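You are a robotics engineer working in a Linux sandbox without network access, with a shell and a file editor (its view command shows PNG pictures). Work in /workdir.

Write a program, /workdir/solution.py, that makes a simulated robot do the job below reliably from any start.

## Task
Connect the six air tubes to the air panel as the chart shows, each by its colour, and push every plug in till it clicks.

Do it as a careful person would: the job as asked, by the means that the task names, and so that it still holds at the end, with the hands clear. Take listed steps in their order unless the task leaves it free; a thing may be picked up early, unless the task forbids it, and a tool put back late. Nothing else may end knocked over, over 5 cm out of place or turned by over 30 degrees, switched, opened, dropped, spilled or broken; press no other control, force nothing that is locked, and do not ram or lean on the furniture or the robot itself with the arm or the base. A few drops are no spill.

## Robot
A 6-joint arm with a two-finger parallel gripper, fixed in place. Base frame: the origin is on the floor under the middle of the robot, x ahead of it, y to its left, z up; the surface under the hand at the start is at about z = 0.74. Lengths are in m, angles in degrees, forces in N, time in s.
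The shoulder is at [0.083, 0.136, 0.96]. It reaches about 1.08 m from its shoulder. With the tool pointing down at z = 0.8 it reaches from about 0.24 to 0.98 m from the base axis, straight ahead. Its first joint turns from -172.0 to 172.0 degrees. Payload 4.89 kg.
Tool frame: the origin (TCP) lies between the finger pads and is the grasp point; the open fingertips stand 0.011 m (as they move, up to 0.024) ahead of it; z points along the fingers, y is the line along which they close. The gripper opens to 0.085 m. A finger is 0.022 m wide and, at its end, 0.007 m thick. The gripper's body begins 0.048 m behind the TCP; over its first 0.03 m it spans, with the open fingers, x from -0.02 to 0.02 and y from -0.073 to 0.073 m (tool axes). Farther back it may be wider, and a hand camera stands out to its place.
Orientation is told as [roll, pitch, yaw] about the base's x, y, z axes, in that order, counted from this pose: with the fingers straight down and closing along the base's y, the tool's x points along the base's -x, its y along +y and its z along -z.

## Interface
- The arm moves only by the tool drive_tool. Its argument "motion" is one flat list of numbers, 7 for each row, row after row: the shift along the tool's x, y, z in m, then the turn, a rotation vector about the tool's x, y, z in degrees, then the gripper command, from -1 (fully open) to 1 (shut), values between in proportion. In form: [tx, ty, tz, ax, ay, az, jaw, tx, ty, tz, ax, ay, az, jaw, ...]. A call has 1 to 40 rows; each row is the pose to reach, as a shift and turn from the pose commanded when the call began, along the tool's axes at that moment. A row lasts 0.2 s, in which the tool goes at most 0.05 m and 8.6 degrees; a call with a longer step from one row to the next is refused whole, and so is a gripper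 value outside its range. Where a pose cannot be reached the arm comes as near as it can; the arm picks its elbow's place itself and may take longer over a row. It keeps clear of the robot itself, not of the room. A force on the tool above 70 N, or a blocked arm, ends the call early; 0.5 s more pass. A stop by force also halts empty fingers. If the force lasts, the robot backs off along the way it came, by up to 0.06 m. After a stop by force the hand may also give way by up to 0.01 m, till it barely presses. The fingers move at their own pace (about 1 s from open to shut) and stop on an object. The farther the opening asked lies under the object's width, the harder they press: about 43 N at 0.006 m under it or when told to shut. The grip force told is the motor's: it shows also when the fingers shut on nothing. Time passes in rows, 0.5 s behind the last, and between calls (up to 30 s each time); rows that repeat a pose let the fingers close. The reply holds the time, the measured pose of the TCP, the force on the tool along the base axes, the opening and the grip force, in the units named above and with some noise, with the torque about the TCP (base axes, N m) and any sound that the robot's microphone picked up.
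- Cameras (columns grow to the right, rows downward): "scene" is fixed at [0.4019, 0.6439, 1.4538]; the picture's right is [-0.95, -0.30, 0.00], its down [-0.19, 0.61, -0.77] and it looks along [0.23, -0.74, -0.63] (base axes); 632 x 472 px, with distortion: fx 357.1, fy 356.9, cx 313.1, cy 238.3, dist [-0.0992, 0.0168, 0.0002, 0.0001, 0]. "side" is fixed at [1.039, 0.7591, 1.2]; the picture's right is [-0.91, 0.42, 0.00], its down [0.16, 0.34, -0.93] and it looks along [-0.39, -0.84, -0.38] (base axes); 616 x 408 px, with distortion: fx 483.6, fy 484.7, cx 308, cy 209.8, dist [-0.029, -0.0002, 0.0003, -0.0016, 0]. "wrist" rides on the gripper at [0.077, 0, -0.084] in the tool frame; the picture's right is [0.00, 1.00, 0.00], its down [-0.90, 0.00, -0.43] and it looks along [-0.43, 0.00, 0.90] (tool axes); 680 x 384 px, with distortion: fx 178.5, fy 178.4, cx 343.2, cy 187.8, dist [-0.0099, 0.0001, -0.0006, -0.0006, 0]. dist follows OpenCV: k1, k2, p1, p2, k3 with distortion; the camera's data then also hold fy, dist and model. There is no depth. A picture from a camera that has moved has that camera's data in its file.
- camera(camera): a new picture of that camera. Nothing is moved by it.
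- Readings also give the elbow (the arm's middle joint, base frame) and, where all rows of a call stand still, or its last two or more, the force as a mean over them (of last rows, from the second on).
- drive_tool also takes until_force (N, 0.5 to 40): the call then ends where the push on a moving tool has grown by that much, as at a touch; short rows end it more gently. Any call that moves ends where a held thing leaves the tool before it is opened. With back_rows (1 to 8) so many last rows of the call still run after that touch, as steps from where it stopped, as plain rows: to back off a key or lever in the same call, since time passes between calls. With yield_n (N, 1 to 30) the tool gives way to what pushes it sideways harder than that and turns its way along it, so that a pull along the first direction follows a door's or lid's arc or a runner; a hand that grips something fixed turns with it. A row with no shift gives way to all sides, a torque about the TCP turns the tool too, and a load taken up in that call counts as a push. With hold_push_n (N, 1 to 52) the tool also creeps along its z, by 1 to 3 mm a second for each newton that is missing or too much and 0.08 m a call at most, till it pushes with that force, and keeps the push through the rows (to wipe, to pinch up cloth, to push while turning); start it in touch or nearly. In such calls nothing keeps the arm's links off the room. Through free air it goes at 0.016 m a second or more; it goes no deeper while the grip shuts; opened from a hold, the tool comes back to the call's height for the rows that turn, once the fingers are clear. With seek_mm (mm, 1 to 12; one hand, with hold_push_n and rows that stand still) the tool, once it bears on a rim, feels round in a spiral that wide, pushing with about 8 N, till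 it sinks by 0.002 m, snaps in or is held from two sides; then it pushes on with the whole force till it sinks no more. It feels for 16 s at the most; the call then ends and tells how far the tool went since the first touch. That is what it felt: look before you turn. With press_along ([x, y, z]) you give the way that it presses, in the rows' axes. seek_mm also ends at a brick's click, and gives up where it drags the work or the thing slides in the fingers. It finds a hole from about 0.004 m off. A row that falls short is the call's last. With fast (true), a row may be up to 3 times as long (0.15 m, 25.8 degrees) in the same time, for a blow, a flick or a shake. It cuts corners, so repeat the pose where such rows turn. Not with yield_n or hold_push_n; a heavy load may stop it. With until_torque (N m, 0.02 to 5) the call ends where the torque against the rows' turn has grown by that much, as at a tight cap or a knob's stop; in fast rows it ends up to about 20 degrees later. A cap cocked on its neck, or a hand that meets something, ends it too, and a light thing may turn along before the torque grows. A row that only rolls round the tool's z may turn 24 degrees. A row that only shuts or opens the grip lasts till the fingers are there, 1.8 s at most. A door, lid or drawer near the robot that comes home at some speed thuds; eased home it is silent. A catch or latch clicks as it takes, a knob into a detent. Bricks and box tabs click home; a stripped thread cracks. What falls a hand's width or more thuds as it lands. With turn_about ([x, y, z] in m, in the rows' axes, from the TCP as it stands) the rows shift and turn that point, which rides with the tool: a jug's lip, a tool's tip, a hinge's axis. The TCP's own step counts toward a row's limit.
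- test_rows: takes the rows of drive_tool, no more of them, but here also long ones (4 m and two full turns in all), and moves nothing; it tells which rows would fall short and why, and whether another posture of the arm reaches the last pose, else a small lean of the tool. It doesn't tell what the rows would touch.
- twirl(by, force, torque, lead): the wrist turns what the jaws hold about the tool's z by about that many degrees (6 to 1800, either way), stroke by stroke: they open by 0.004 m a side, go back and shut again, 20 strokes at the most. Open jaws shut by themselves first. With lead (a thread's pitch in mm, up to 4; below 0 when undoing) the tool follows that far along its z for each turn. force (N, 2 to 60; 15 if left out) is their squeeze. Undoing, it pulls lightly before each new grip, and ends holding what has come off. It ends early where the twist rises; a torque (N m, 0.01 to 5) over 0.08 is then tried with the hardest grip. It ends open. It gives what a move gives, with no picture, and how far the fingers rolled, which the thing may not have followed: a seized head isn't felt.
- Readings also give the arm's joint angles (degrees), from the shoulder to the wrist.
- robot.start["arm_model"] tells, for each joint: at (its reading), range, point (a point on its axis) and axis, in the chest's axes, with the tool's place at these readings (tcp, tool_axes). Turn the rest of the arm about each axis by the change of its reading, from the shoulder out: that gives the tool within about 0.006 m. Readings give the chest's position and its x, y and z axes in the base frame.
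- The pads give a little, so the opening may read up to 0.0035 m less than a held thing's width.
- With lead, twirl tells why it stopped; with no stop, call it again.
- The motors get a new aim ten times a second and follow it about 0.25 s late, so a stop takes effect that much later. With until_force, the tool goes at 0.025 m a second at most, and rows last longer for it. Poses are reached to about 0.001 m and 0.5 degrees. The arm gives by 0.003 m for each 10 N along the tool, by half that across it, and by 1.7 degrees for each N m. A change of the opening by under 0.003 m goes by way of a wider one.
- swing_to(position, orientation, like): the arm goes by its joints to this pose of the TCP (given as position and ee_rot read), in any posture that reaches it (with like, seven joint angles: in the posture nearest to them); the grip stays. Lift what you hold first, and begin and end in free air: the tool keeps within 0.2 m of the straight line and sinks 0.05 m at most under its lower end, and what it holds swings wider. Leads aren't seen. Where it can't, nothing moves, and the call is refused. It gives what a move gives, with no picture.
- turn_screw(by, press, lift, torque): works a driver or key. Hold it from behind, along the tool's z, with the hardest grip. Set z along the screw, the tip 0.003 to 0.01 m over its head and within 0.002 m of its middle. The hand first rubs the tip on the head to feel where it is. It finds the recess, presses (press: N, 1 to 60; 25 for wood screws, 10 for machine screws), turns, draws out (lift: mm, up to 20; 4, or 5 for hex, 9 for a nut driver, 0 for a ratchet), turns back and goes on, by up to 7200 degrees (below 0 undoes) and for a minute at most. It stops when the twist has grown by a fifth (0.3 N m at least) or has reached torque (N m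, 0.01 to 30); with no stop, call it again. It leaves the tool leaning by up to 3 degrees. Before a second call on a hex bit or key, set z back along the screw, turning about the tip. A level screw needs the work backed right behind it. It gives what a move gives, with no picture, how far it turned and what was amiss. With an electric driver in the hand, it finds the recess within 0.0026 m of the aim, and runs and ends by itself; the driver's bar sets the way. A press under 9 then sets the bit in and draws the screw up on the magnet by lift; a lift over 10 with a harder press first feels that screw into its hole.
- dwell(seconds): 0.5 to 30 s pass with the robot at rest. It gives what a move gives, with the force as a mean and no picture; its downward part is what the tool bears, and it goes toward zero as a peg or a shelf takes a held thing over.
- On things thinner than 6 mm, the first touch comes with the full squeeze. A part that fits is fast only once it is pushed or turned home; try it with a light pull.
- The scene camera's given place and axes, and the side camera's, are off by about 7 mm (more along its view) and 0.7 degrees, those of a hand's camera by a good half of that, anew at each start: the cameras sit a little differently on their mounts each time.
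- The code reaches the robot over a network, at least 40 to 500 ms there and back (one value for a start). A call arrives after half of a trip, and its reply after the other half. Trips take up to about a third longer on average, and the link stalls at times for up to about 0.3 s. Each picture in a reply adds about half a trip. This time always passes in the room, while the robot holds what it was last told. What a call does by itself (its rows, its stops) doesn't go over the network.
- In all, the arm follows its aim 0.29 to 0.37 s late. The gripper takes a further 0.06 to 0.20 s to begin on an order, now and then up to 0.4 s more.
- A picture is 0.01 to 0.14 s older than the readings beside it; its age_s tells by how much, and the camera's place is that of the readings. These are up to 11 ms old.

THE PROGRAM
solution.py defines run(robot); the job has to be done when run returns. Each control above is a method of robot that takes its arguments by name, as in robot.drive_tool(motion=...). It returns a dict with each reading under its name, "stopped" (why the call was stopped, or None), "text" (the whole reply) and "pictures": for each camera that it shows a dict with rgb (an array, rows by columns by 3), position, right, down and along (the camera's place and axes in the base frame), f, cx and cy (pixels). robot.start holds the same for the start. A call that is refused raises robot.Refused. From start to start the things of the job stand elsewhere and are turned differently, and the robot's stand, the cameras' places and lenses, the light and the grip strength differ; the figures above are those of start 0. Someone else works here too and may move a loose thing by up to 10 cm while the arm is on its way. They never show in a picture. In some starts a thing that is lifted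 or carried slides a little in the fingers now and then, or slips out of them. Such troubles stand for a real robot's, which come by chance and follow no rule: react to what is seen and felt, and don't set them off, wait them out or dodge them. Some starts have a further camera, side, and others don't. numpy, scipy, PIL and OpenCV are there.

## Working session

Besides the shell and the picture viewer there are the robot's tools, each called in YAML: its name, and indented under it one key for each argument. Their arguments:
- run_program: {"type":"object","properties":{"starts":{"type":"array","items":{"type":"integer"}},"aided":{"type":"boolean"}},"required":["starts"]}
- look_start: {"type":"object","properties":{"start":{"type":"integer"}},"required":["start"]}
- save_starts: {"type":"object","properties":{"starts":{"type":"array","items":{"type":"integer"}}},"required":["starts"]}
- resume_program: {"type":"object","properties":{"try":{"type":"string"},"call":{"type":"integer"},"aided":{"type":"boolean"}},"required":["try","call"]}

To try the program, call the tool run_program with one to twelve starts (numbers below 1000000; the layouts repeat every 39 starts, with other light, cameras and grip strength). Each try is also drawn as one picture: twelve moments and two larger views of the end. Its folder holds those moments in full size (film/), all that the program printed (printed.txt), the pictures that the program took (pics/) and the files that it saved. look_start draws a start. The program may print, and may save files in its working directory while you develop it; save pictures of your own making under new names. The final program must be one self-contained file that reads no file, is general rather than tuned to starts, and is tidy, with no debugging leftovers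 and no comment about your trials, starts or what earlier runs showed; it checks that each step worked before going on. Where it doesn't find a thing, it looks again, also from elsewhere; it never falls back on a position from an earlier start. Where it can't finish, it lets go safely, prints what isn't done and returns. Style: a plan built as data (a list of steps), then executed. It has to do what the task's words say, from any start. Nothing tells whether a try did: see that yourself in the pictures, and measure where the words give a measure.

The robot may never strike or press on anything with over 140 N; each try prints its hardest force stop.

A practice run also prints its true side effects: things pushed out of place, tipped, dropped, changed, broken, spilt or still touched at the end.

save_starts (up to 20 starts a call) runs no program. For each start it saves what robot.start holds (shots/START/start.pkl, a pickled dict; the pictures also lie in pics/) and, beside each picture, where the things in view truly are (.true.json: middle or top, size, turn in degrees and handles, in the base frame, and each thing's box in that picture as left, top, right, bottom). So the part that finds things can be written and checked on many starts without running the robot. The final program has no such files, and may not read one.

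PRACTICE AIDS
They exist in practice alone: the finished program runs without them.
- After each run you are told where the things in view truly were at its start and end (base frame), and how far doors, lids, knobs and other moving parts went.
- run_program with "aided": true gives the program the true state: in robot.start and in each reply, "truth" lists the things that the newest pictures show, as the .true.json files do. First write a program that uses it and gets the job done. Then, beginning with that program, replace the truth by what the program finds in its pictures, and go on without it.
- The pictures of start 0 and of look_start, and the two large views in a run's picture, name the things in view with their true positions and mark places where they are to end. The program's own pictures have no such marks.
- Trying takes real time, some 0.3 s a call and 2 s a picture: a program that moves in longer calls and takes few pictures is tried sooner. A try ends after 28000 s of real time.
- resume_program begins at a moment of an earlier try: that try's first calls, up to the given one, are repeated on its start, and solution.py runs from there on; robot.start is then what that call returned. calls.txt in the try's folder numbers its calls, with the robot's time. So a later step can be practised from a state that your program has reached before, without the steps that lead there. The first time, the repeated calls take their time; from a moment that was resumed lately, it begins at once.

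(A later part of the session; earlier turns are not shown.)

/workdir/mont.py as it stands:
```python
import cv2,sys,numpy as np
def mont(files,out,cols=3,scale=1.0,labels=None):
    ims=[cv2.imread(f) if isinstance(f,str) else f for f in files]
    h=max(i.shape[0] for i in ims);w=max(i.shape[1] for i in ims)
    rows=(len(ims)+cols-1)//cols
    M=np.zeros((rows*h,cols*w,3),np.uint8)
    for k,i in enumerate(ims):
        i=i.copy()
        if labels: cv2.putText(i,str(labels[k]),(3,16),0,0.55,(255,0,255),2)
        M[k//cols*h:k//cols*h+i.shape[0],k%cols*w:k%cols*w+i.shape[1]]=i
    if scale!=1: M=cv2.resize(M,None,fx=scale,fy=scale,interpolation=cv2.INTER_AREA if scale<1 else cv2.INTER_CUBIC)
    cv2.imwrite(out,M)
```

View /workdir/view/b0.png

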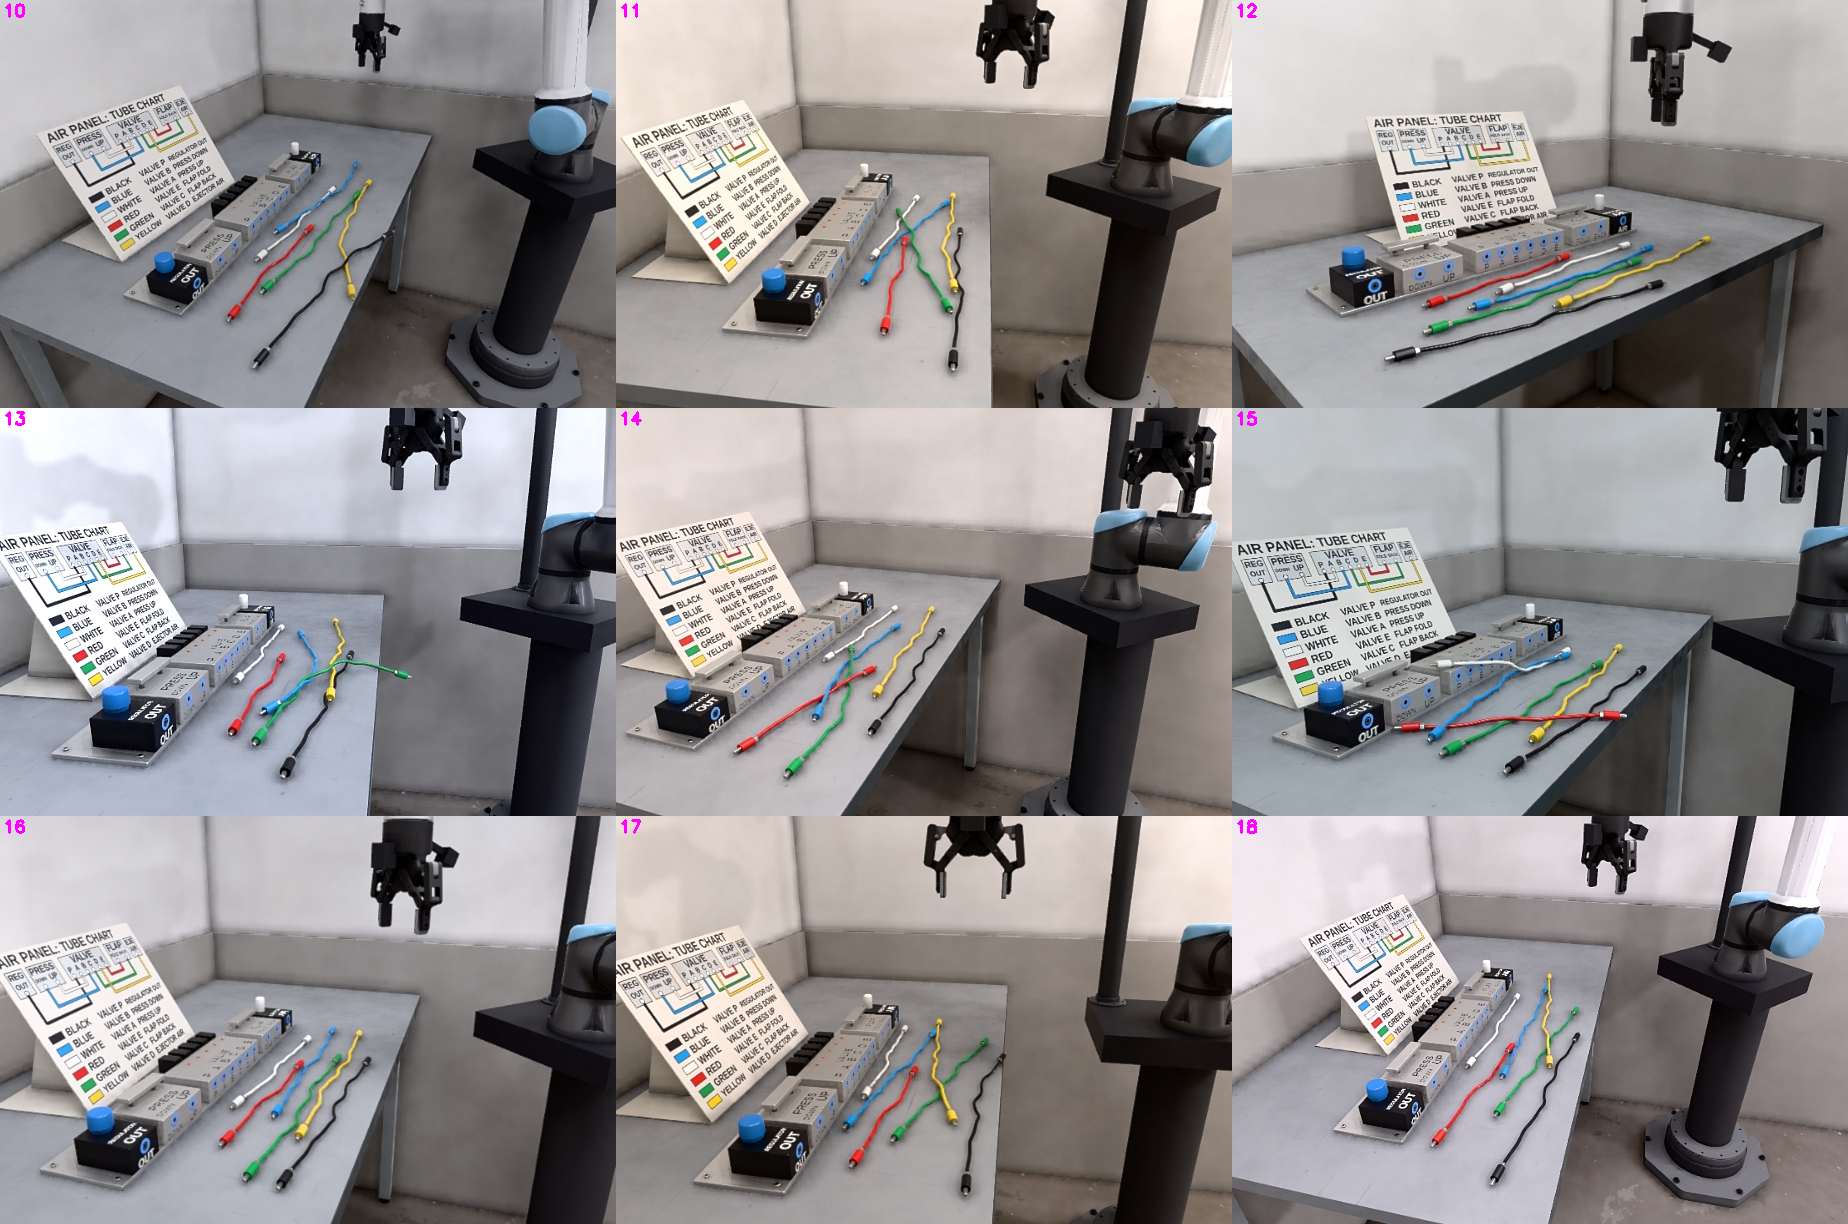

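View /workdir/view/b1.png

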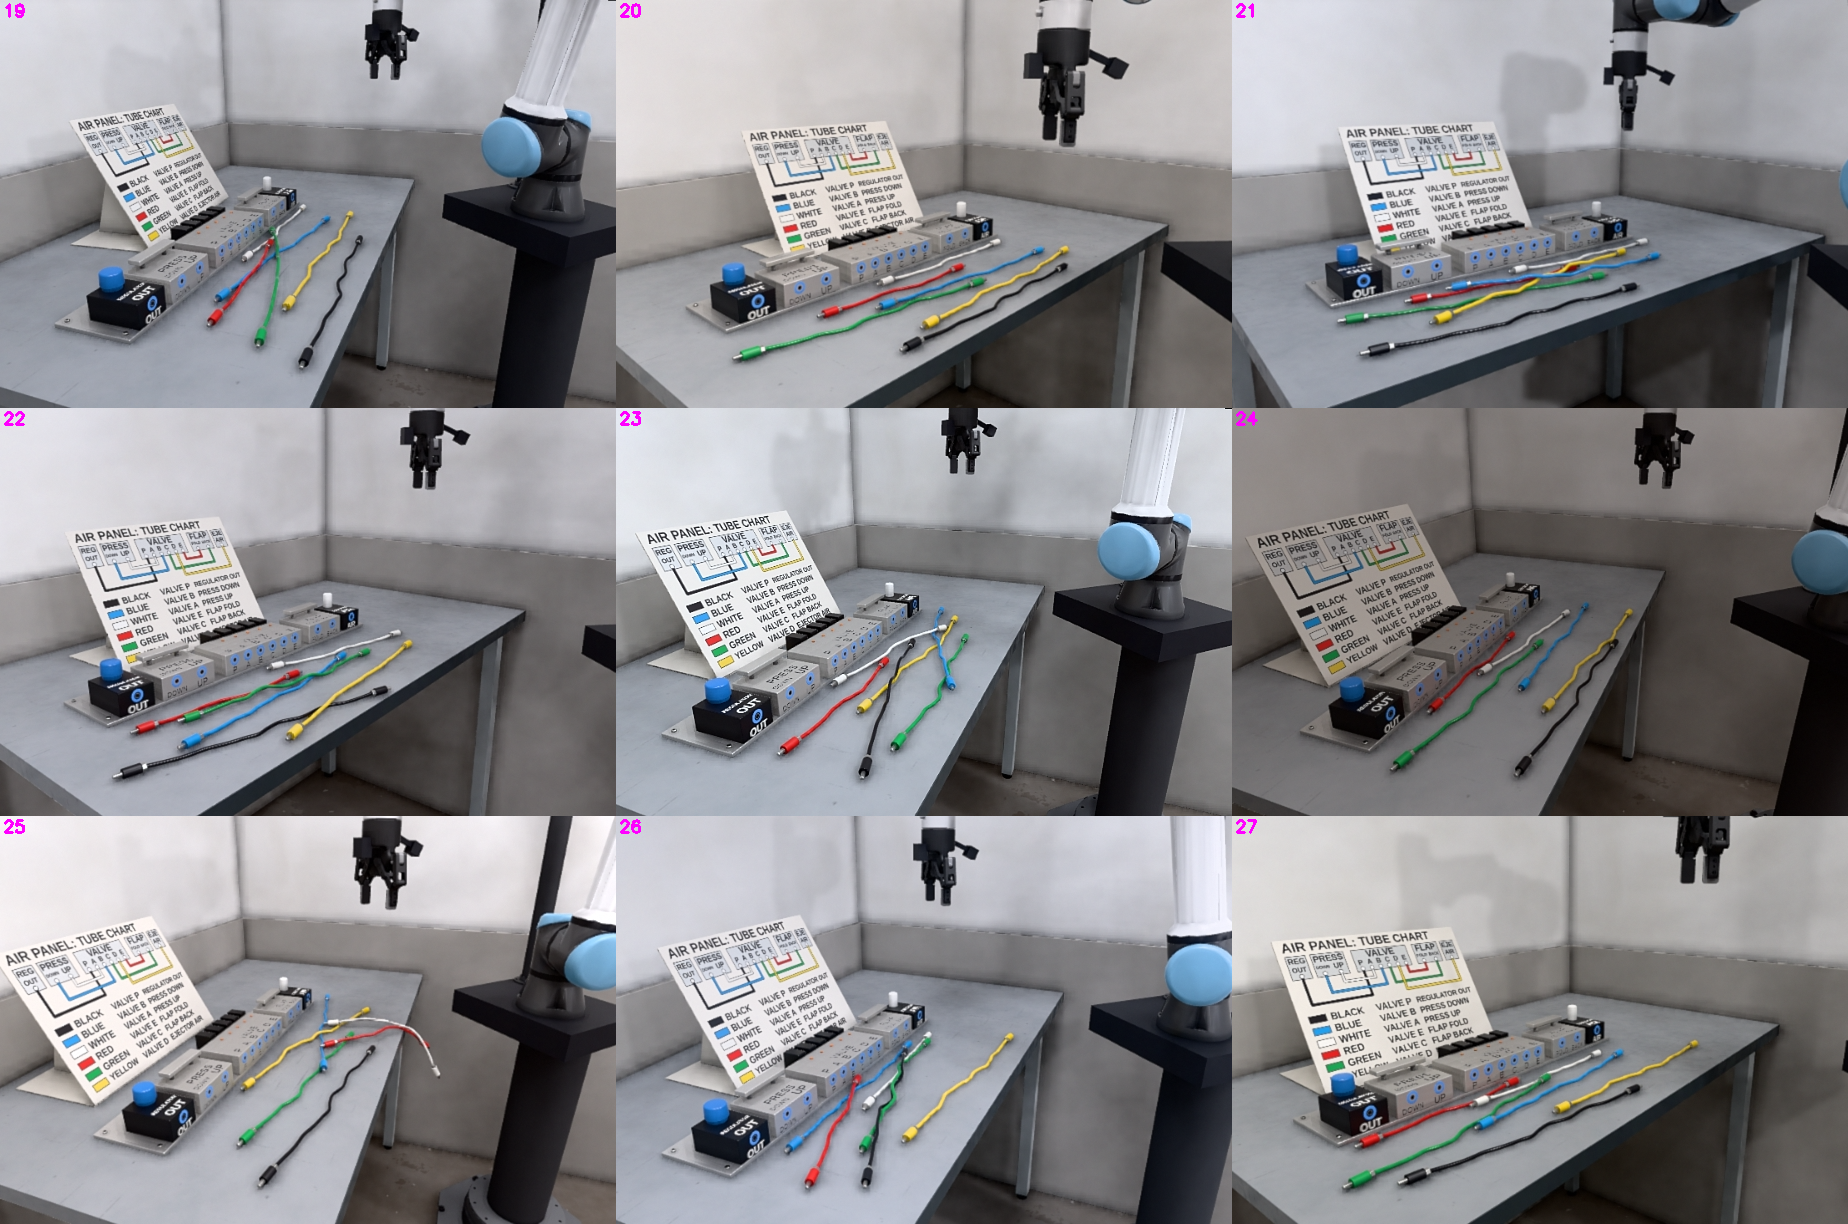

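View /workdir/view/b2.png

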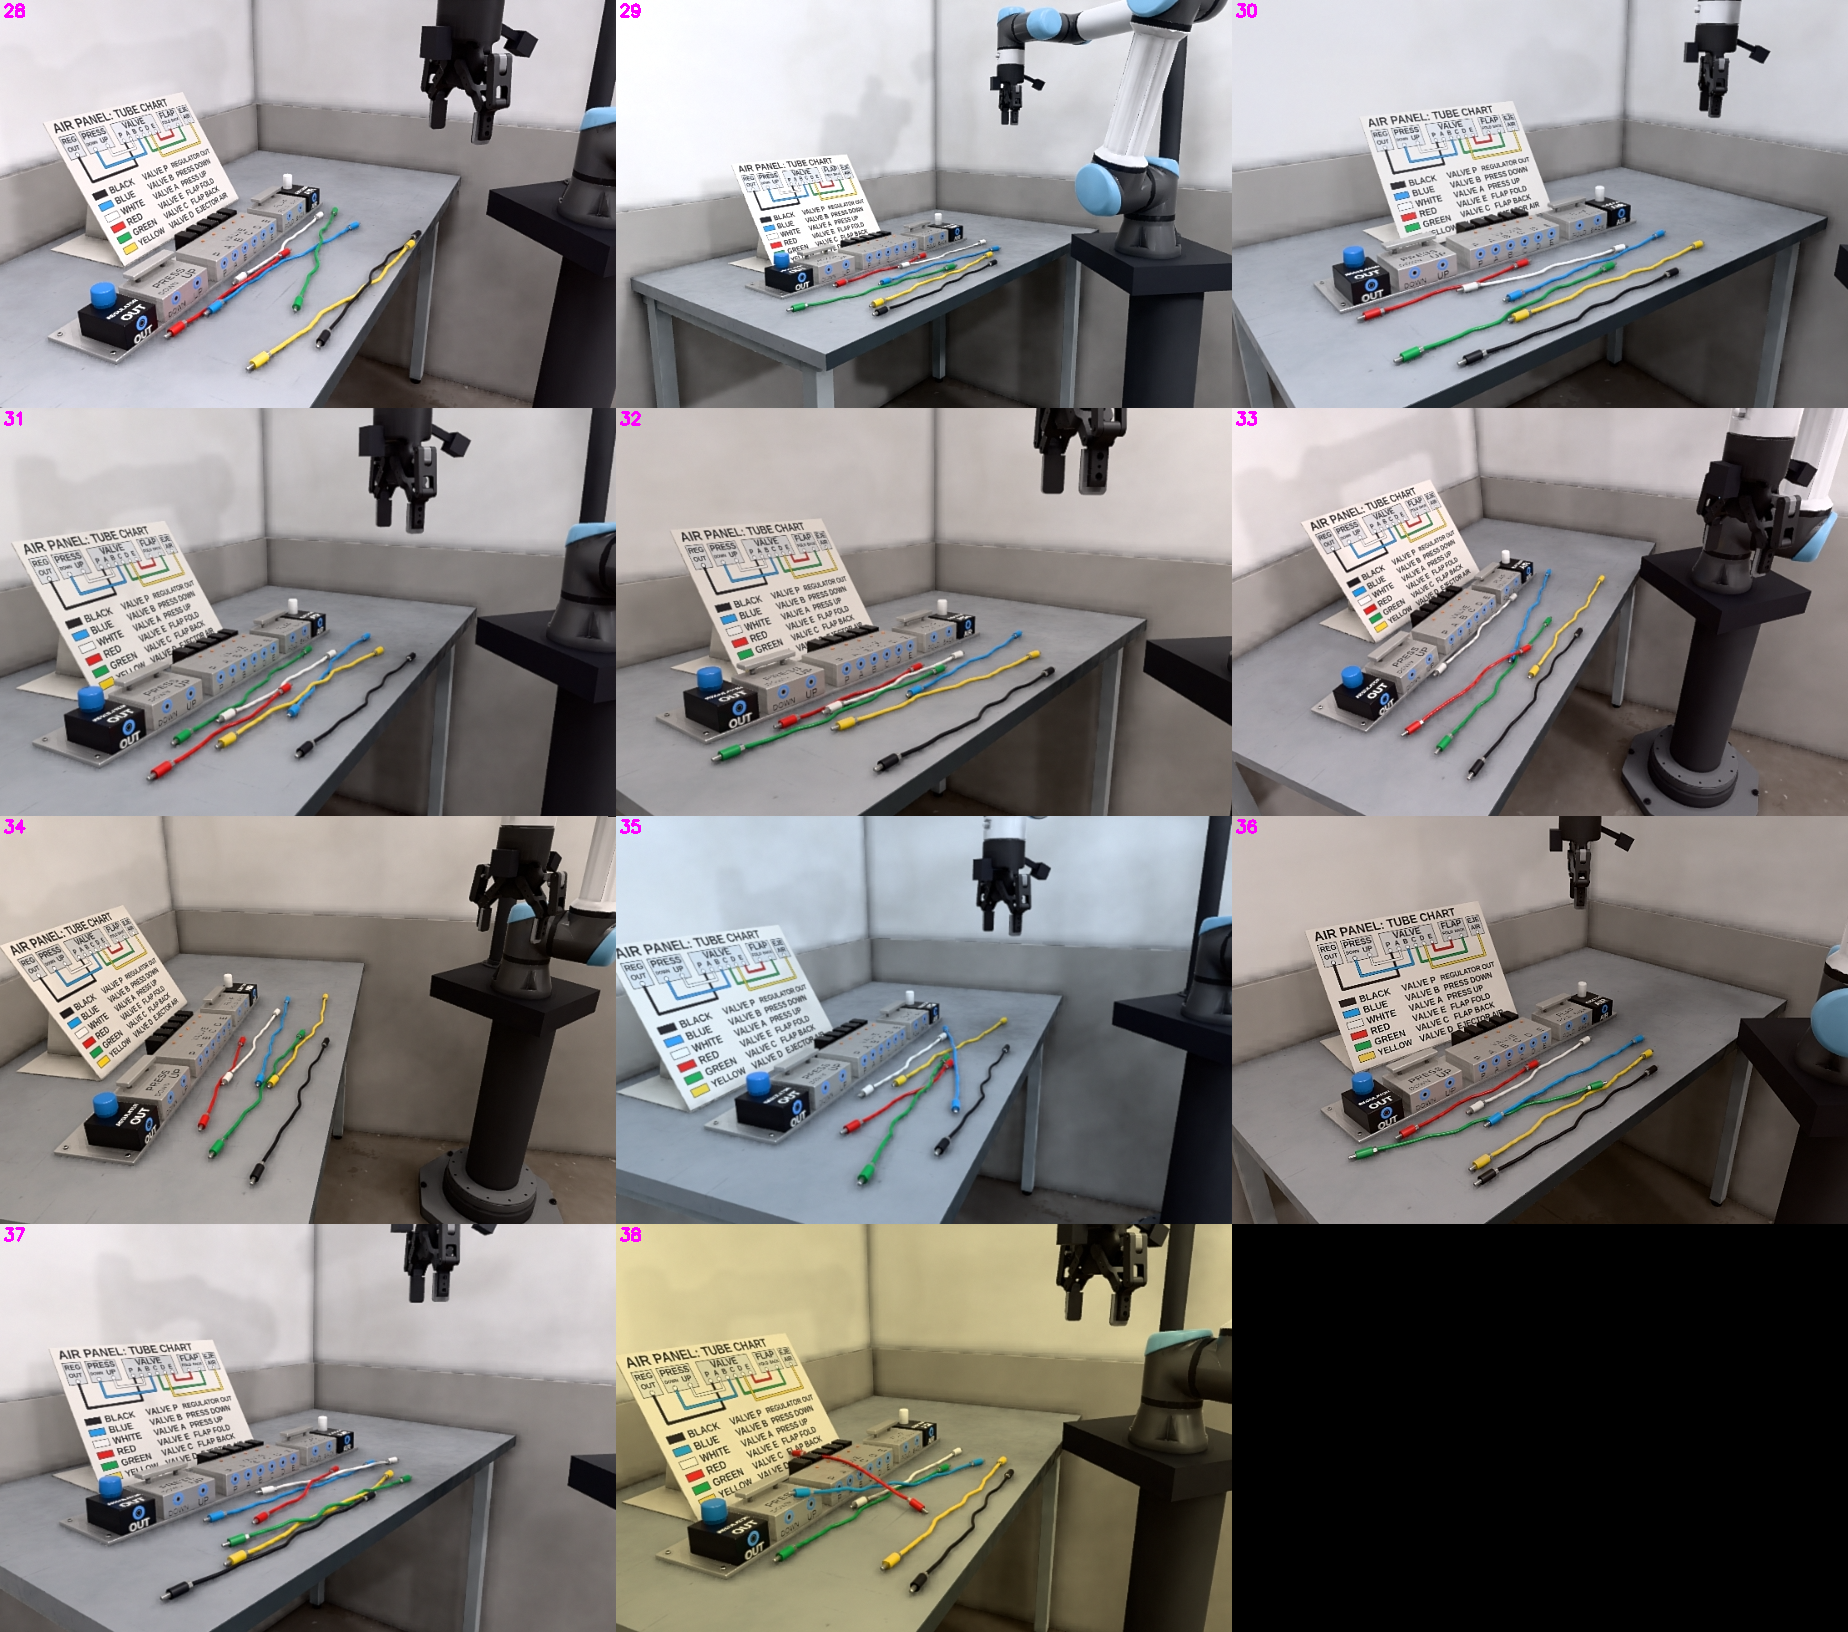

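View /workdir/view/c.png

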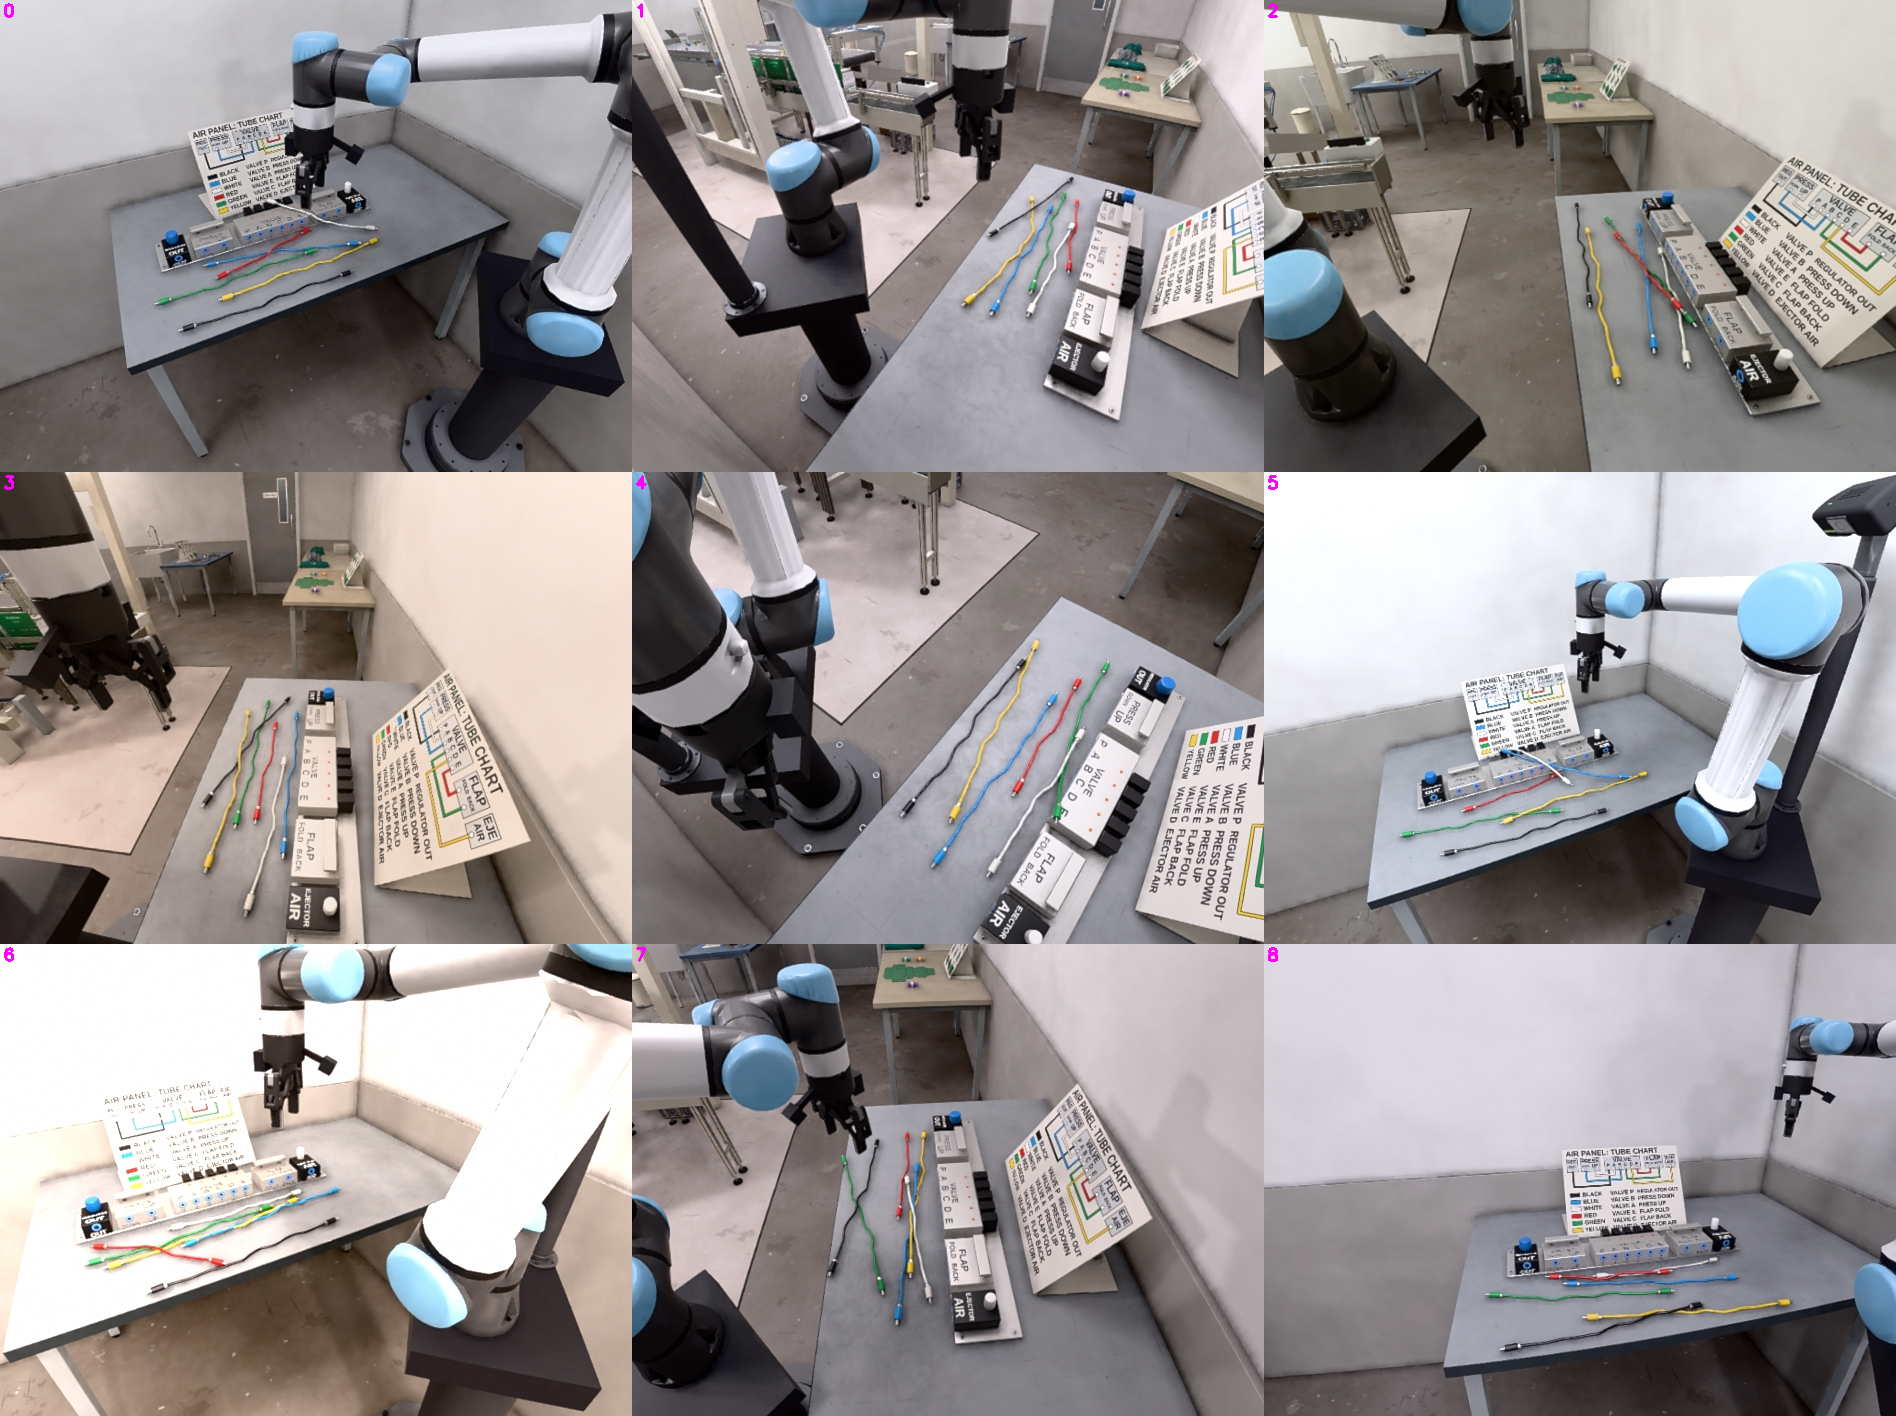

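```bash
cd /workdir; python3 -c "
import pickle,json,glob,numpy as np
for s in range(39):
  d=pickle.load(open(f'shots/{s}/start.pkl','rb'))
  T={}
  for f in glob.glob(f'shots/{s}/pics/*.true.json'):
    for t in json.load(open(f))['things']:
      T[(t['name'],tuple(t['centre']))]=t
  P=np.array([t['centre'] for t in T.values() if 'plug' in t['name']])
  w=d['pictures']['wrist']
  odd=[(t['name'][:-5],t['centre'][2],t['tilt']) for t in T.values() if 'plug' in t['name'] and (abs(t['tilt']-90)>8 or abs(t['centre'][2]-np.median(P[:,2]))>0.004)]
  print(s,np.round(d['position'],2),d['ee_rot'][2],len(P),np.round(P.mean(0)[:2],2),np.median(P[:,2]),'r',np.round([np.hypot(P[:,0],P[:,1]).min(),np.hypot(P[:,0],P[:,1]).max()],2),w['f'],w['rgb'].shape[:2],d['chest position'][2],len(d['pictures']),odd)
"
```

```text
0 [0.59 0.05 1.06] 0.0 10 [ 0.73 -0.06] 0.747 r [0.53 0.97] 178.5 (384, 680) 0.9599 3 [('white', 0.805, 95)]
1 [ 0.39 -0.2   1.06] 0.0 10 [ 0.67 -0.1 ] 0.747 r [0.51 0.92] 178.5 (384, 680) 0.9599 3 []
2 [0.51 0.07 1.07] -0.1 10 [ 0.67 -0.19] 0.747 r [0.53 0.85] 178.5 (384, 680) 0.9599 3 [('red', 0.758, 89)]
3 [ 0.3  -0.39  1.11] 0.0 10 [ 0.47 -0.5 ] 0.747 r [0.51 0.93] 178.5 (384, 680) 0.9599 3 []
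4 [ 0.26 -0.35  1.12] 0.0 10 [ 0.63 -0.21] 0.747 r [0.47 0.88] 178.5 (384, 680) 0.96 3 [('green', 0.802, 109)]
5 [ 0.5  -0.14  1.1 ] 0.0 10 [ 0.67 -0.01] 0.747 r [0.42 0.94] 178.5 (384, 680) 0.96 3 [('blue', 0.805, 91), ('white', 0.759, 60), ('white', 0.752, 64)]
6 [ 0.45 -0.12  1.06] 0.0 10 [ 0.63 -0.12] 0.747 r [0.45 0.89] 178.5 (384, 680) 0.96 3 []
7 [ 0.5  -0.01  1.02] 0.0 10 [ 0.57 -0.01] 0.747 r [0.37 0.82] 178.5 (384, 680) 0.96 3 []
8 [ 0.42 -0.43  1.12] 0.0 10 [ 0.7 -0. ] 0.747 r [0.52 0.98] 178.5 (384, 680) 0.9599 3 []
9 [0.56 0.   1.09] 0.0 10 [ 0.69 -0.02] 0.747 r [0.5 0.9] 178.5 (384, 680) 0.96 3 [('green', 0.795, 109)]
10 [ 0.41 -0.47  1.02] 0.0 10 [ 0.78 -0.04] 0.747 r [0.61 1.02] 178.5 (384, 680) 0.96 3 []
11 [ 0.57 -0.02  1.09] 0.0 10 [ 0.68 -0.14] 0.747 r [0.55 0.88] 178.5 (384, 680) 0.96 3 []
12 [ 0.58 -0.15  1.03] 0.0 10 [ 0.75 -0.15] 0.747 r [0.59 0.94] 178.5 (384, 680) 0.9599 3 []
13 [0.63 0.03 1.09] 0.0 10 [ 0.78 -0.11] 0.747 r [0.57 0.97] 178.5 (384, 680) 0.9599 3 [('green', 0.723, 66)]
14 [0.36 0.34 1.1 ] 0.0 10 [ 0.74 -0.01] 0.747 r [0.5 1. ] 178.5 (384, 680) 0.9598 3 []
15 [0.48 0.29 1.09] 0.0 10 [ 0.65 -0.03] 0.747 r [0.41 0.86] 178.5 (384, 680) 0.9601 3 [('white', 0.799, 100)]
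16 [ 0.56 -0.01  1.05] 0.0 10 [ 0.68 -0.14] 0.747 r [0.53 0.87] 178.5 (384, 680) 0.96 3 []
17 [ 0.42 -0.48  1.11] 0.0 10 [ 0.34 -0.58] 0.747 r [0.47 0.87] 178.5 (384, 680) 0.9601 3 []
18 [ 0.56 -0.04  1.09] 0.0 10 [ 0.79 -0.03] 0.747 r [0.57 1.04] 178.5 (384, 680) 0.9601 3 []
19 [ 0.25 -0.37  1.09] 0.0 10 [ 0.65 -0.13] 0.747 r [0.48 0.83] 178.5 (384, 680) 0.9601 3 []
20 [ 0.45 -0.02  1.03] 0.0 10 [ 0.62 -0.14] 0.747 r [0.43 0.91] 178.5 (384, 680) 0.96 3 []
21 [ 0.51 -0.37  1.01] 0.0 10 [ 0.68 -0.09] 0.747 r [0.52 0.94] 178.5 (384, 680) 0.96 3 [('blue', 0.751, 83)]
22 [ 0.48 -0.39  1.09] 0.0 10 [ 0.81 -0.09] 0.747 r [0.65 1.05] 178.5 (384, 680) 0.96 3 []
23 [ 0.36 -0.39  1.11] 0.0 10 [ 0.67 -0.03] 0.747 r [0.5  0.93] 178.5 (384, 680) 0.9598 3 []
24 [ 0.3  -0.38  1.06] 0.0 10 [ 0.71 -0.2 ] 0.747 r [0.54 0.98] 178.5 (384, 680) 0.96 3 []
25 [ 0.5  -0.13  1.06] 0.0 10 [ 0.56 -0.12] 0.747 r [0.31 0.89] 178.5 (384, 680) 0.96 3 [('white', 0.617, 29), ('white', 0.752, 83), ('red', 0.686, 51)]
26 [ 0.52 -0.36  1.05] 0.0 10 [ 0.75 -0.07] 0.747 r [0.64 0.93] 178.5 (384, 680) 0.96 3 []
27 [ 0.56 -0.05  1.11] 0.0 10 [ 0.83 -0.1 ] 0.747 r [0.63 1.05] 178.5 (384, 680) 0.9599 3 []
28 [0.58 0.21 1.06] 0.0 10 [ 0.68 -0.1 ] 0.747 r [0.43 0.94] 178.5 (384, 680) 0.9598 3 []
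29 [ 0.33 -0.29  1.11] 0.0 10 [ 0.6 -0.1] 0.747 r [0.43 0.89] 178.5 (384, 680) 0.9601 3 []
30 [ 0.41 -0.29  1.04] 0.0 10 [ 0.71 -0.1 ] 0.747 r [0.5  0.97] 178.5 (384, 680) 0.96 3 []
31 [0.55 0.13 1.05] 0.0 10 [ 0.63 -0.06] 0.747 r [0.39 0.89] 178.5 (384, 680) 0.96 3 []
32 [0.51 0.21 1.08] 0.0 10 [ 0.61 -0.17] 0.747 r [0.41 0.88] 178.5 (384, 680) 0.96 3 []
33 [0.43 0.38 1.08] 0.0 10 [0.65 0.03] 0.747 r [0.47 0.9 ] 178.5 (384, 680) 0.96 3 []
34 [0.52 0.21 1.06] 0.0 10 [ 0.78 -0.12] 0.747 r [0.63 0.98] 178.5 (384, 680) 0.9602 3 []
35 [ 0.62 -0.06  1.02] 0.0 10 [ 0.76 -0.05] 0.747 r [0.56 0.99] 178.5 (384, 680) 0.96 3 []
36 [ 0.54 -0.15  1.08] 0.0 10 [ 0.63 -0.  ] 0.747 r [0.4  0.92] 178.5 (384, 680) 0.9599 3 [('green', 0.753, 92)]
37 [ 0.56 -0.02  1.1 ] 0.0 10 [ 0.69 -0.2 ] 0.747 r [0.56 0.92] 178.5 (384, 680) 0.9599 3 []
38 [0.44 0.24 1.08] 0.0 10 [ 0.61 -0.05] 0.747 r [0.39 0.84] 178.5 (384, 680) 0.9599 3 [('blue', 0.8, 103), ('red', 0.75, 71), ('red', 0.787, 80)]
```

```bash
cd /workdir; mkdir -p dev; cat > dev/base0.py <<'E'
import numpy as np, cv2, pickle, time, os
from scipy.spatial.transform import Rotation as Rot
R0=np.diag([-1.,1,-1])
def rot_of(e): return Rot.from_euler('xyz',e,degrees=True).as_matrix()@R0
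def euler_of(R): return Rot.from_matrix(R@R0).as_euler('xyz',degrees=True)
class Arm:
    def __init__(s,robot):
        s.r=robot; s.last=robot.start
        s.p=np.array(robot.start['position']); s.R=rot_of(robot.start['ee_rot']); s.jaw=-1.
        s.log=[]
    def move(s,p=None,R=None,jaw=None,step=0.04,ang=8,hold=0,**kw):
        p=s.p if p is None else np.array(p,float); R=s.R if R is None else R
        if jaw is not None: s.jaw=jaw
        d=s.R.T@(p-s.p); rv=Rot.from_matrix(s.R.T@R).as_rotvec(degrees=True)
        n=max(1,int(np.ceil(max(np.linalg.norm(d)/step,np.linalg.norm(rv)/ang))))
        rows=[[*(d*min(k,n)/n),*(rv*min(k,n)/n),s.jaw] for k in range(1,n+1+hold)]
        t=time.time()
        o=s.r.drive_tool(motion=[float(x) for r in rows for x in r],**kw)
        s.last=o
        if o['stopped']: s.p=np.array(o['position']); s.R=rot_of(o['ee_rot'])
        else: s.p=p; s.R=R
        print('move',np.round(p,4),np.round(euler_of(R),1),'rt %.1f'%(time.time()-t),list(o.get('pictures',{})),'|',o['text'].replace('\n','; '))
        return o
    def shot(s,c='wrist'):
        t=time.time()
        o=s.r.camera(camera=c); print('cam rt %.1f'%(time.time()-t),o['text'].replace('\n','; '),list(o))
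        return o
E
cat dev/base0.py > solution.py; cat >> solution.py <<'E'
def run(robot):
    print(os.getcwd(), os.listdir('.'), [x for x in dir(robot) if not x.startswith('_')])
    a=Arm(robot)
    yaw=-50
    n=np.array([np.cos(np.radians(yaw)),np.sin(np.radians(yaw)),0]); u=np.array([-n[1],n[0],0])
    c=np.array([0.74,-0.17,0.])
    a.move(c-0.1*n+[0,0,0.95],rot_of([0,0,yaw]),hold=1)
    a.shot()
    for k in (0.2,0,-0.2):
        a.move(c-0.08*n+k*u+[0,0,0.86],rot_of([0,0,yaw]),hold=1)
        a.shot()
    a.move(jaw=1)
    a.shot()
E
```

```text
(no output)
```

run_program:
  starts: [0]
  aided: true

```text
start 0: the program ran to its end; ended at 11 s after 10 calls; force stops 0; side effects: none; picture: runs/003_start0/film.png
truly, at the start (base frame, m): black air tube middle [0.683, 0.093, 0.743]; black plug middle [0.844, 0.246, 0.747], turned -52.0 degrees; black plug middle [0.523, -0.059, 0.747], turned 135.0 degrees; blue air tube middle [0.724, -0.091, 0.744]; blue plug middle [0.904, 0.029, 0.747], turned -53.0 degrees; blue plug middle [0.532, -0.193, 0.747], turned 121.0 degrees; white air tube middle [0.661, -0.25, 0.776]; white plug middle [0.83, -0.246, 0.805], turned 87.0 degrees; white plug middle [0.496, -0.286, 0.748], turned -76.0 degrees; red air tube middle [0.766, -0.069, 0.748]; red plug middle [0.851, 0.06, 0.747], turned 147.0 degrees; red plug middle [0.691, -0.205, 0.747], turned -29.0 degrees; green air tube middle [0.799, 0.04, 0.743]; green plug middle [0.951, 0.195, 0.747], turned -46.0 degrees; green plug middle [0.647, -0.116, 0.747], turned -48.0 degrees; yellow air tube middle [0.639, -0.048, 0.743]
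truly, at the end (base frame, m): black air tube middle [0.683, 0.093, 0.743]; black plug middle [0.844, 0.246, 0.747], turned -52.0 degrees; black plug middle [0.523, -0.059, 0.747], turned 135.0 degrees; blue air tube middle [0.724, -0.091, 0.744]; blue plug middle [0.904, 0.029, 0.747], turned -53.0 degrees; blue plug middle [0.532, -0.193, 0.747], turned 121.0 degrees; white air tube middle [0.661, -0.25, 0.776]; white plug middle [0.83, -0.246, 0.805], turned 87.0 degrees; white plug middle [0.496, -0.286, 0.748], turned -76.0 degrees; red air tube middle [0.766, -0.069, 0.748]; red plug middle [0.851, 0.06, 0.747], turned 147.0 degrees; red plug middle [0.691, -0.205, 0.747], turned -29.0 degrees; green air tube middle [0.799, 0.04, 0.743]; green plug middle [0.951, 0.195, 0.747], turned -46.0 degrees; green plug middle [0.647, -0.116, 0.747], turned -48.0 degrees; yellow air tube middle [0.639, -0.048, 0.743]
 the tool's z of: [140.0, -200.0]; chest position: [0.0001, -0.0, 0.9599]; chest axes: [[1.0, -0.0001, 0.0], [0.0001, 1.0, 0.0], [0.0, 0.0, 1.0]]
cam rt 0.7 taken ['stopped', 'text', 'taken', 'truth', 'pictures']
move [0.8418 0.0198 0.86  ] [  0.   0. -50.] rt 0.8 [] | time: 4.5; position: [0.8427, 0.0185, 0.8589]; ee_rot: [-0.2, 0.1, -50.2]; force: [-0.6, 0.4, 0.3]; wrist_torque: [-0.02, 0.04, -0.04]; grip_width: 0.0851; gripper_force: 0.0; joint angles: [-8.5, 46.8, 0.0, 65.7, 112.3, 90.1, 41.8]; elbow: [0.3697, -0.0409, 1.2515]; joints allow a turn about the tool's z of: [130.0, -210.0]; chest position: [0.0001, -0.0, 0.9599]; chest axes: [[1.0, 0.0001, 0.0], [-0.0001, 1.0, 0.0], [0.0, 0.0, 1.0]]
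cam rt 0.7 taken ['stopped', 'text', 'taken', 'truth', 'pictures']
move [ 0.6886 -0.1087  0.86  ] [  0.   0. -50.] rt 0.6 [] | time: 6.5; position: [0.691, -0.1087, 0.8606]; ee_rot: [-0.1, 0.0, -50.2]; force: [0.4, -0.4, -0.3]; wrist_torque: [0.02, 0.01, -0.02]; grip_width: 0.0851; gripper_force: 0.1; joint angles: [-21.8, 29.2, 0.0, 96.3, 125.5, 90.0, 28.4]; elbow: [0.2563, -0.0713, 1.3302]; joints allow a turn about the tool's z of: [140.0, -200.0]; chest position: [0.0001, -0.0, 0.9599]; chest axes: [[1.0, -0.0001, 0.0], [0.0001, 1.0, 0.0], [0.0, 0.0, 1.0]]
cam rt 0.7 taken ['stopped', 'text', 'taken', 'truth', 'pictures']
move [ 0.5354 -0.2373  0.86  ] [  0.   0. -50.] rt 0.6 [] | time: 8.5; position: [0.5349, -0.2389, 0.8598]; ee_rot: [-0.1, 0.0, -50.2]; force: [0.3, -0.1, 0.0]; wrist_torque: [0.0, -0.01, 0.02]; grip_width: 0.0851; gripper_force: 0.0; joint angles: [-41.3, 17.1, 0.0, 115.3, 132.4, 90.1, 9.0]; elbow: [0.1565, -0.075, 1.3635]; joints allow a turn about the tool's z of: [160.0, -180.0]; chest position: [0.0001, -0.0, 0.9599]; chest axes: [[1.0, -0.0001, 0.0], [0.0001, 1.0, 0.0], [0.0, 0.0, 1.0]]
cam rt 0.5 taken ['stopped', 'text', 'taken', 'truth', 'pictures']
move [ 0.5354 -0.2373  0.86  ] [  0.   0. -50.] rt 0.7 [] | time: 10.7; position: [0.5351, -0.2387, 0.8598]; ee_rot: [-0.1, 0.0, -50.1]; force: [1.1, -0.4, -0.4]; mean force: [0.02, 0.02, 0.03]; wrist_torque: [-0.03, 0.01, -0.04]; grip_width: 0.0; gripper_force: 30.6; joint angles: [-41.2, 17.1, 0.0, 115.2, 132.3, 90.1, 8.9]; elbow: [0.1565, -0.075, 1.3635]; joints allow a turn about the tool's z of: [160.0, -180.0]; chest position: [0.0001, -0.0, 0.9599]; chest axes: [[1.0, 0.0, 0.0], [0.0, 1.0, 0.0], [0.0, 0.0, 1.0]]
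cam rt 0.5 taken ['stopped', 'text', 'taken', 'truth', 'pictures']
```

```bash
cd /workdir; ls -R runs/003_start0; head -c 2500 runs/003_start0/printed.txt; cat runs/003_start0/calls.txt | cut -c1-200; python3 -c "
from mont import *
import glob
f=sorted(glob.glob('runs/003_start0/pics/*wrist.png'))
print(f)
mont(f[-5:-1],'view/a.png',cols=2,scale=1.45)"
```

```text
runs/003_start0:
calls.txt
film
film.png
pics
printed.txt
solution.py

runs/003_start0/film:
00_0s.png
01_0s.png
02_0s.png
03_6s.png
04_6s.png
05_6s.png
06_6s.png
07_6s.png
08_6s.png
09_11s.png
10_11s.png
11_11s.png

runs/003_start0/pics:
000_scene.json
000_scene.png
000_side.json
000_side.png
000_wrist.json
000_wrist.png
002_wrist.json
002_wrist.png
004_wrist.json
004_wrist.png
007_wrist.json
007_wrist.png
009_wrist.json
009_wrist.png
011_wrist.json
011_wrist.png
/workdir/runs/003_start0 ['.link', 'solution.py', 'printed.txt', 'pics'] ['Refused', 'start']
move [ 0.6757 -0.0934  0.95  ] [  0.   0. -50.] rt 0.7 [] | time: 2.3; position: [0.6771, -0.0953, 0.9509]; ee_rot: [-0.1, 0.0, -50.2]; force: [0.2, -0.1, 0.3]; wrist_torque: [0.02, 0.04, 0.01]; grip_width: 0.0851; gripper_force: 0.0; joint angles: [-21.1, 21.2, 0.0, 93.4, 114.5, 90.1, 29.1]; elbow: [0.2057, -0.0467, 1.3553]; joints allow a turn about the tool's z of: [140.0, -200.0]; chest position: [0.0001, -0.0, 0.9599]; chest axes: [[1.0, -0.0001, 0.0], [0.0001, 1.0, 0.0], [0.0, 0.0, 1.0]]
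cam rt 0.7 taken ['stopped', 'text', 'taken', 'truth', 'pictures']
move [0.8418 0.0198 0.86  ] [  0.   0. -50.] rt 0.8 [] | time: 4.5; position: [0.8427, 0.0185, 0.8589]; ee_rot: [-0.2, 0.1, -50.2]; force: [-0.6, 0.4, 0.3]; wrist_torque: [-0.02, 0.04, -0.04]; grip_width: 0.0851; gripper_force: 0.0; joint angles: [-8.5, 46.8, 0.0, 65.7, 112.3, 90.1, 41.8]; elbow: [0.3697, -0.0409, 1.2515]; joints allow a turn about the tool's z of: [130.0, -210.0]; chest position: [0.0001, -0.0, 0.9599]; chest axes: [[1.0, 0.0001, 0.0], [-0.0001, 1.0, 0.0], [0.0, 0.0, 1.0]]
cam rt 0.7 taken ['stopped', 'text', 'taken', 'truth', 'pictures']
move [ 0.6886 -0.1087  0.86  ] [  0.   0. -50.] rt 0.6 [] | time: 6.5; position: [0.691, -0.1087, 0.8606]; ee_rot: [-0.1, 0.0, -50.2]; force: [0.4, -0.4, -0.3]; wrist_torque: [0.02, 0.01, -0.02]; grip_width: 0.0851; gripper_force: 0.1; joint angles: [-21.8, 29.2, 0.0, 96.3, 125.5, 90.0, 28.4]; elbow: [0.2563, -0.0713, 1.3302]; joints allow a turn about the tool's z of: [140.0, -200.0]; chest position: [0.0001, -0.0, 0.9599]; chest axes: [[1.0, -0.0001, 0.0], [0.0001, 1.0, 0.0], [0.0, 0.0, 1.0]]
cam rt 0.7 taken ['stopped', 'text', 'taken', 'truth', 'pictures']
move [ 0.5354 -0.2373  0.86  ] [  0.   0. -50.] rt 0.6 [] | time: 8.5; position: [0.5349, -0.2389, 0.8598]; ee_rot: [-0.1, 0.0, -50.2]; force: [0.3, -0.1, 0.0]; wrist_torque: [0.0, -0.01, 0.02]; grip_width: 0.0851; gripper_force: 0.0; joint angles: [-41.3, 17.1, 0.0, 115.3, 132.4, 90.1, 9.0]; elbow: [0.1565, -0.075, 1.3635]; joints allow a turn about the tool's z of: [160.0, -180.0]; chest position: [0.0001, -0.0, 0.9599]; chest axes: [[1.0, -0.0001, 0.0], [0.0001, 1.0, 0.0], [0.0, 0.0, 1.0]]
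cam rt 0.5 taken ['stopped', 'text', 'taken', 'truth', 'pictures']
move [ 0.5354 -0.2373  0.86  ] [  0.   0. -50.] rt 0.7 [] | time: 10.7; position: [0.5351, -0.2387, 0.8598]; ee_rot: [-0.1, 0.0, -50.1]; force: [1 2.3 s drive_tool
2 2.4 s camera
3 4.5 s drive_tool
4 4.5 s camera
5 6.5 s drive_tool
6 6.5 s camera
7 8.5 s drive_tool
8 8.6 s camera
9 10.7 s drive_tool
10 10.8 s camera
['runs/003_start0/pics/000_wrist.png', 'runs/003_start0/pics/002_wrist.png', 'runs/003_start0/pics/004_wrist.png', 'runs/003_start0/pics/007_wrist.png', 'runs/003_start0/pics/009_wrist.png', 'runs/003_start0/pics/011_wrist.png']
```

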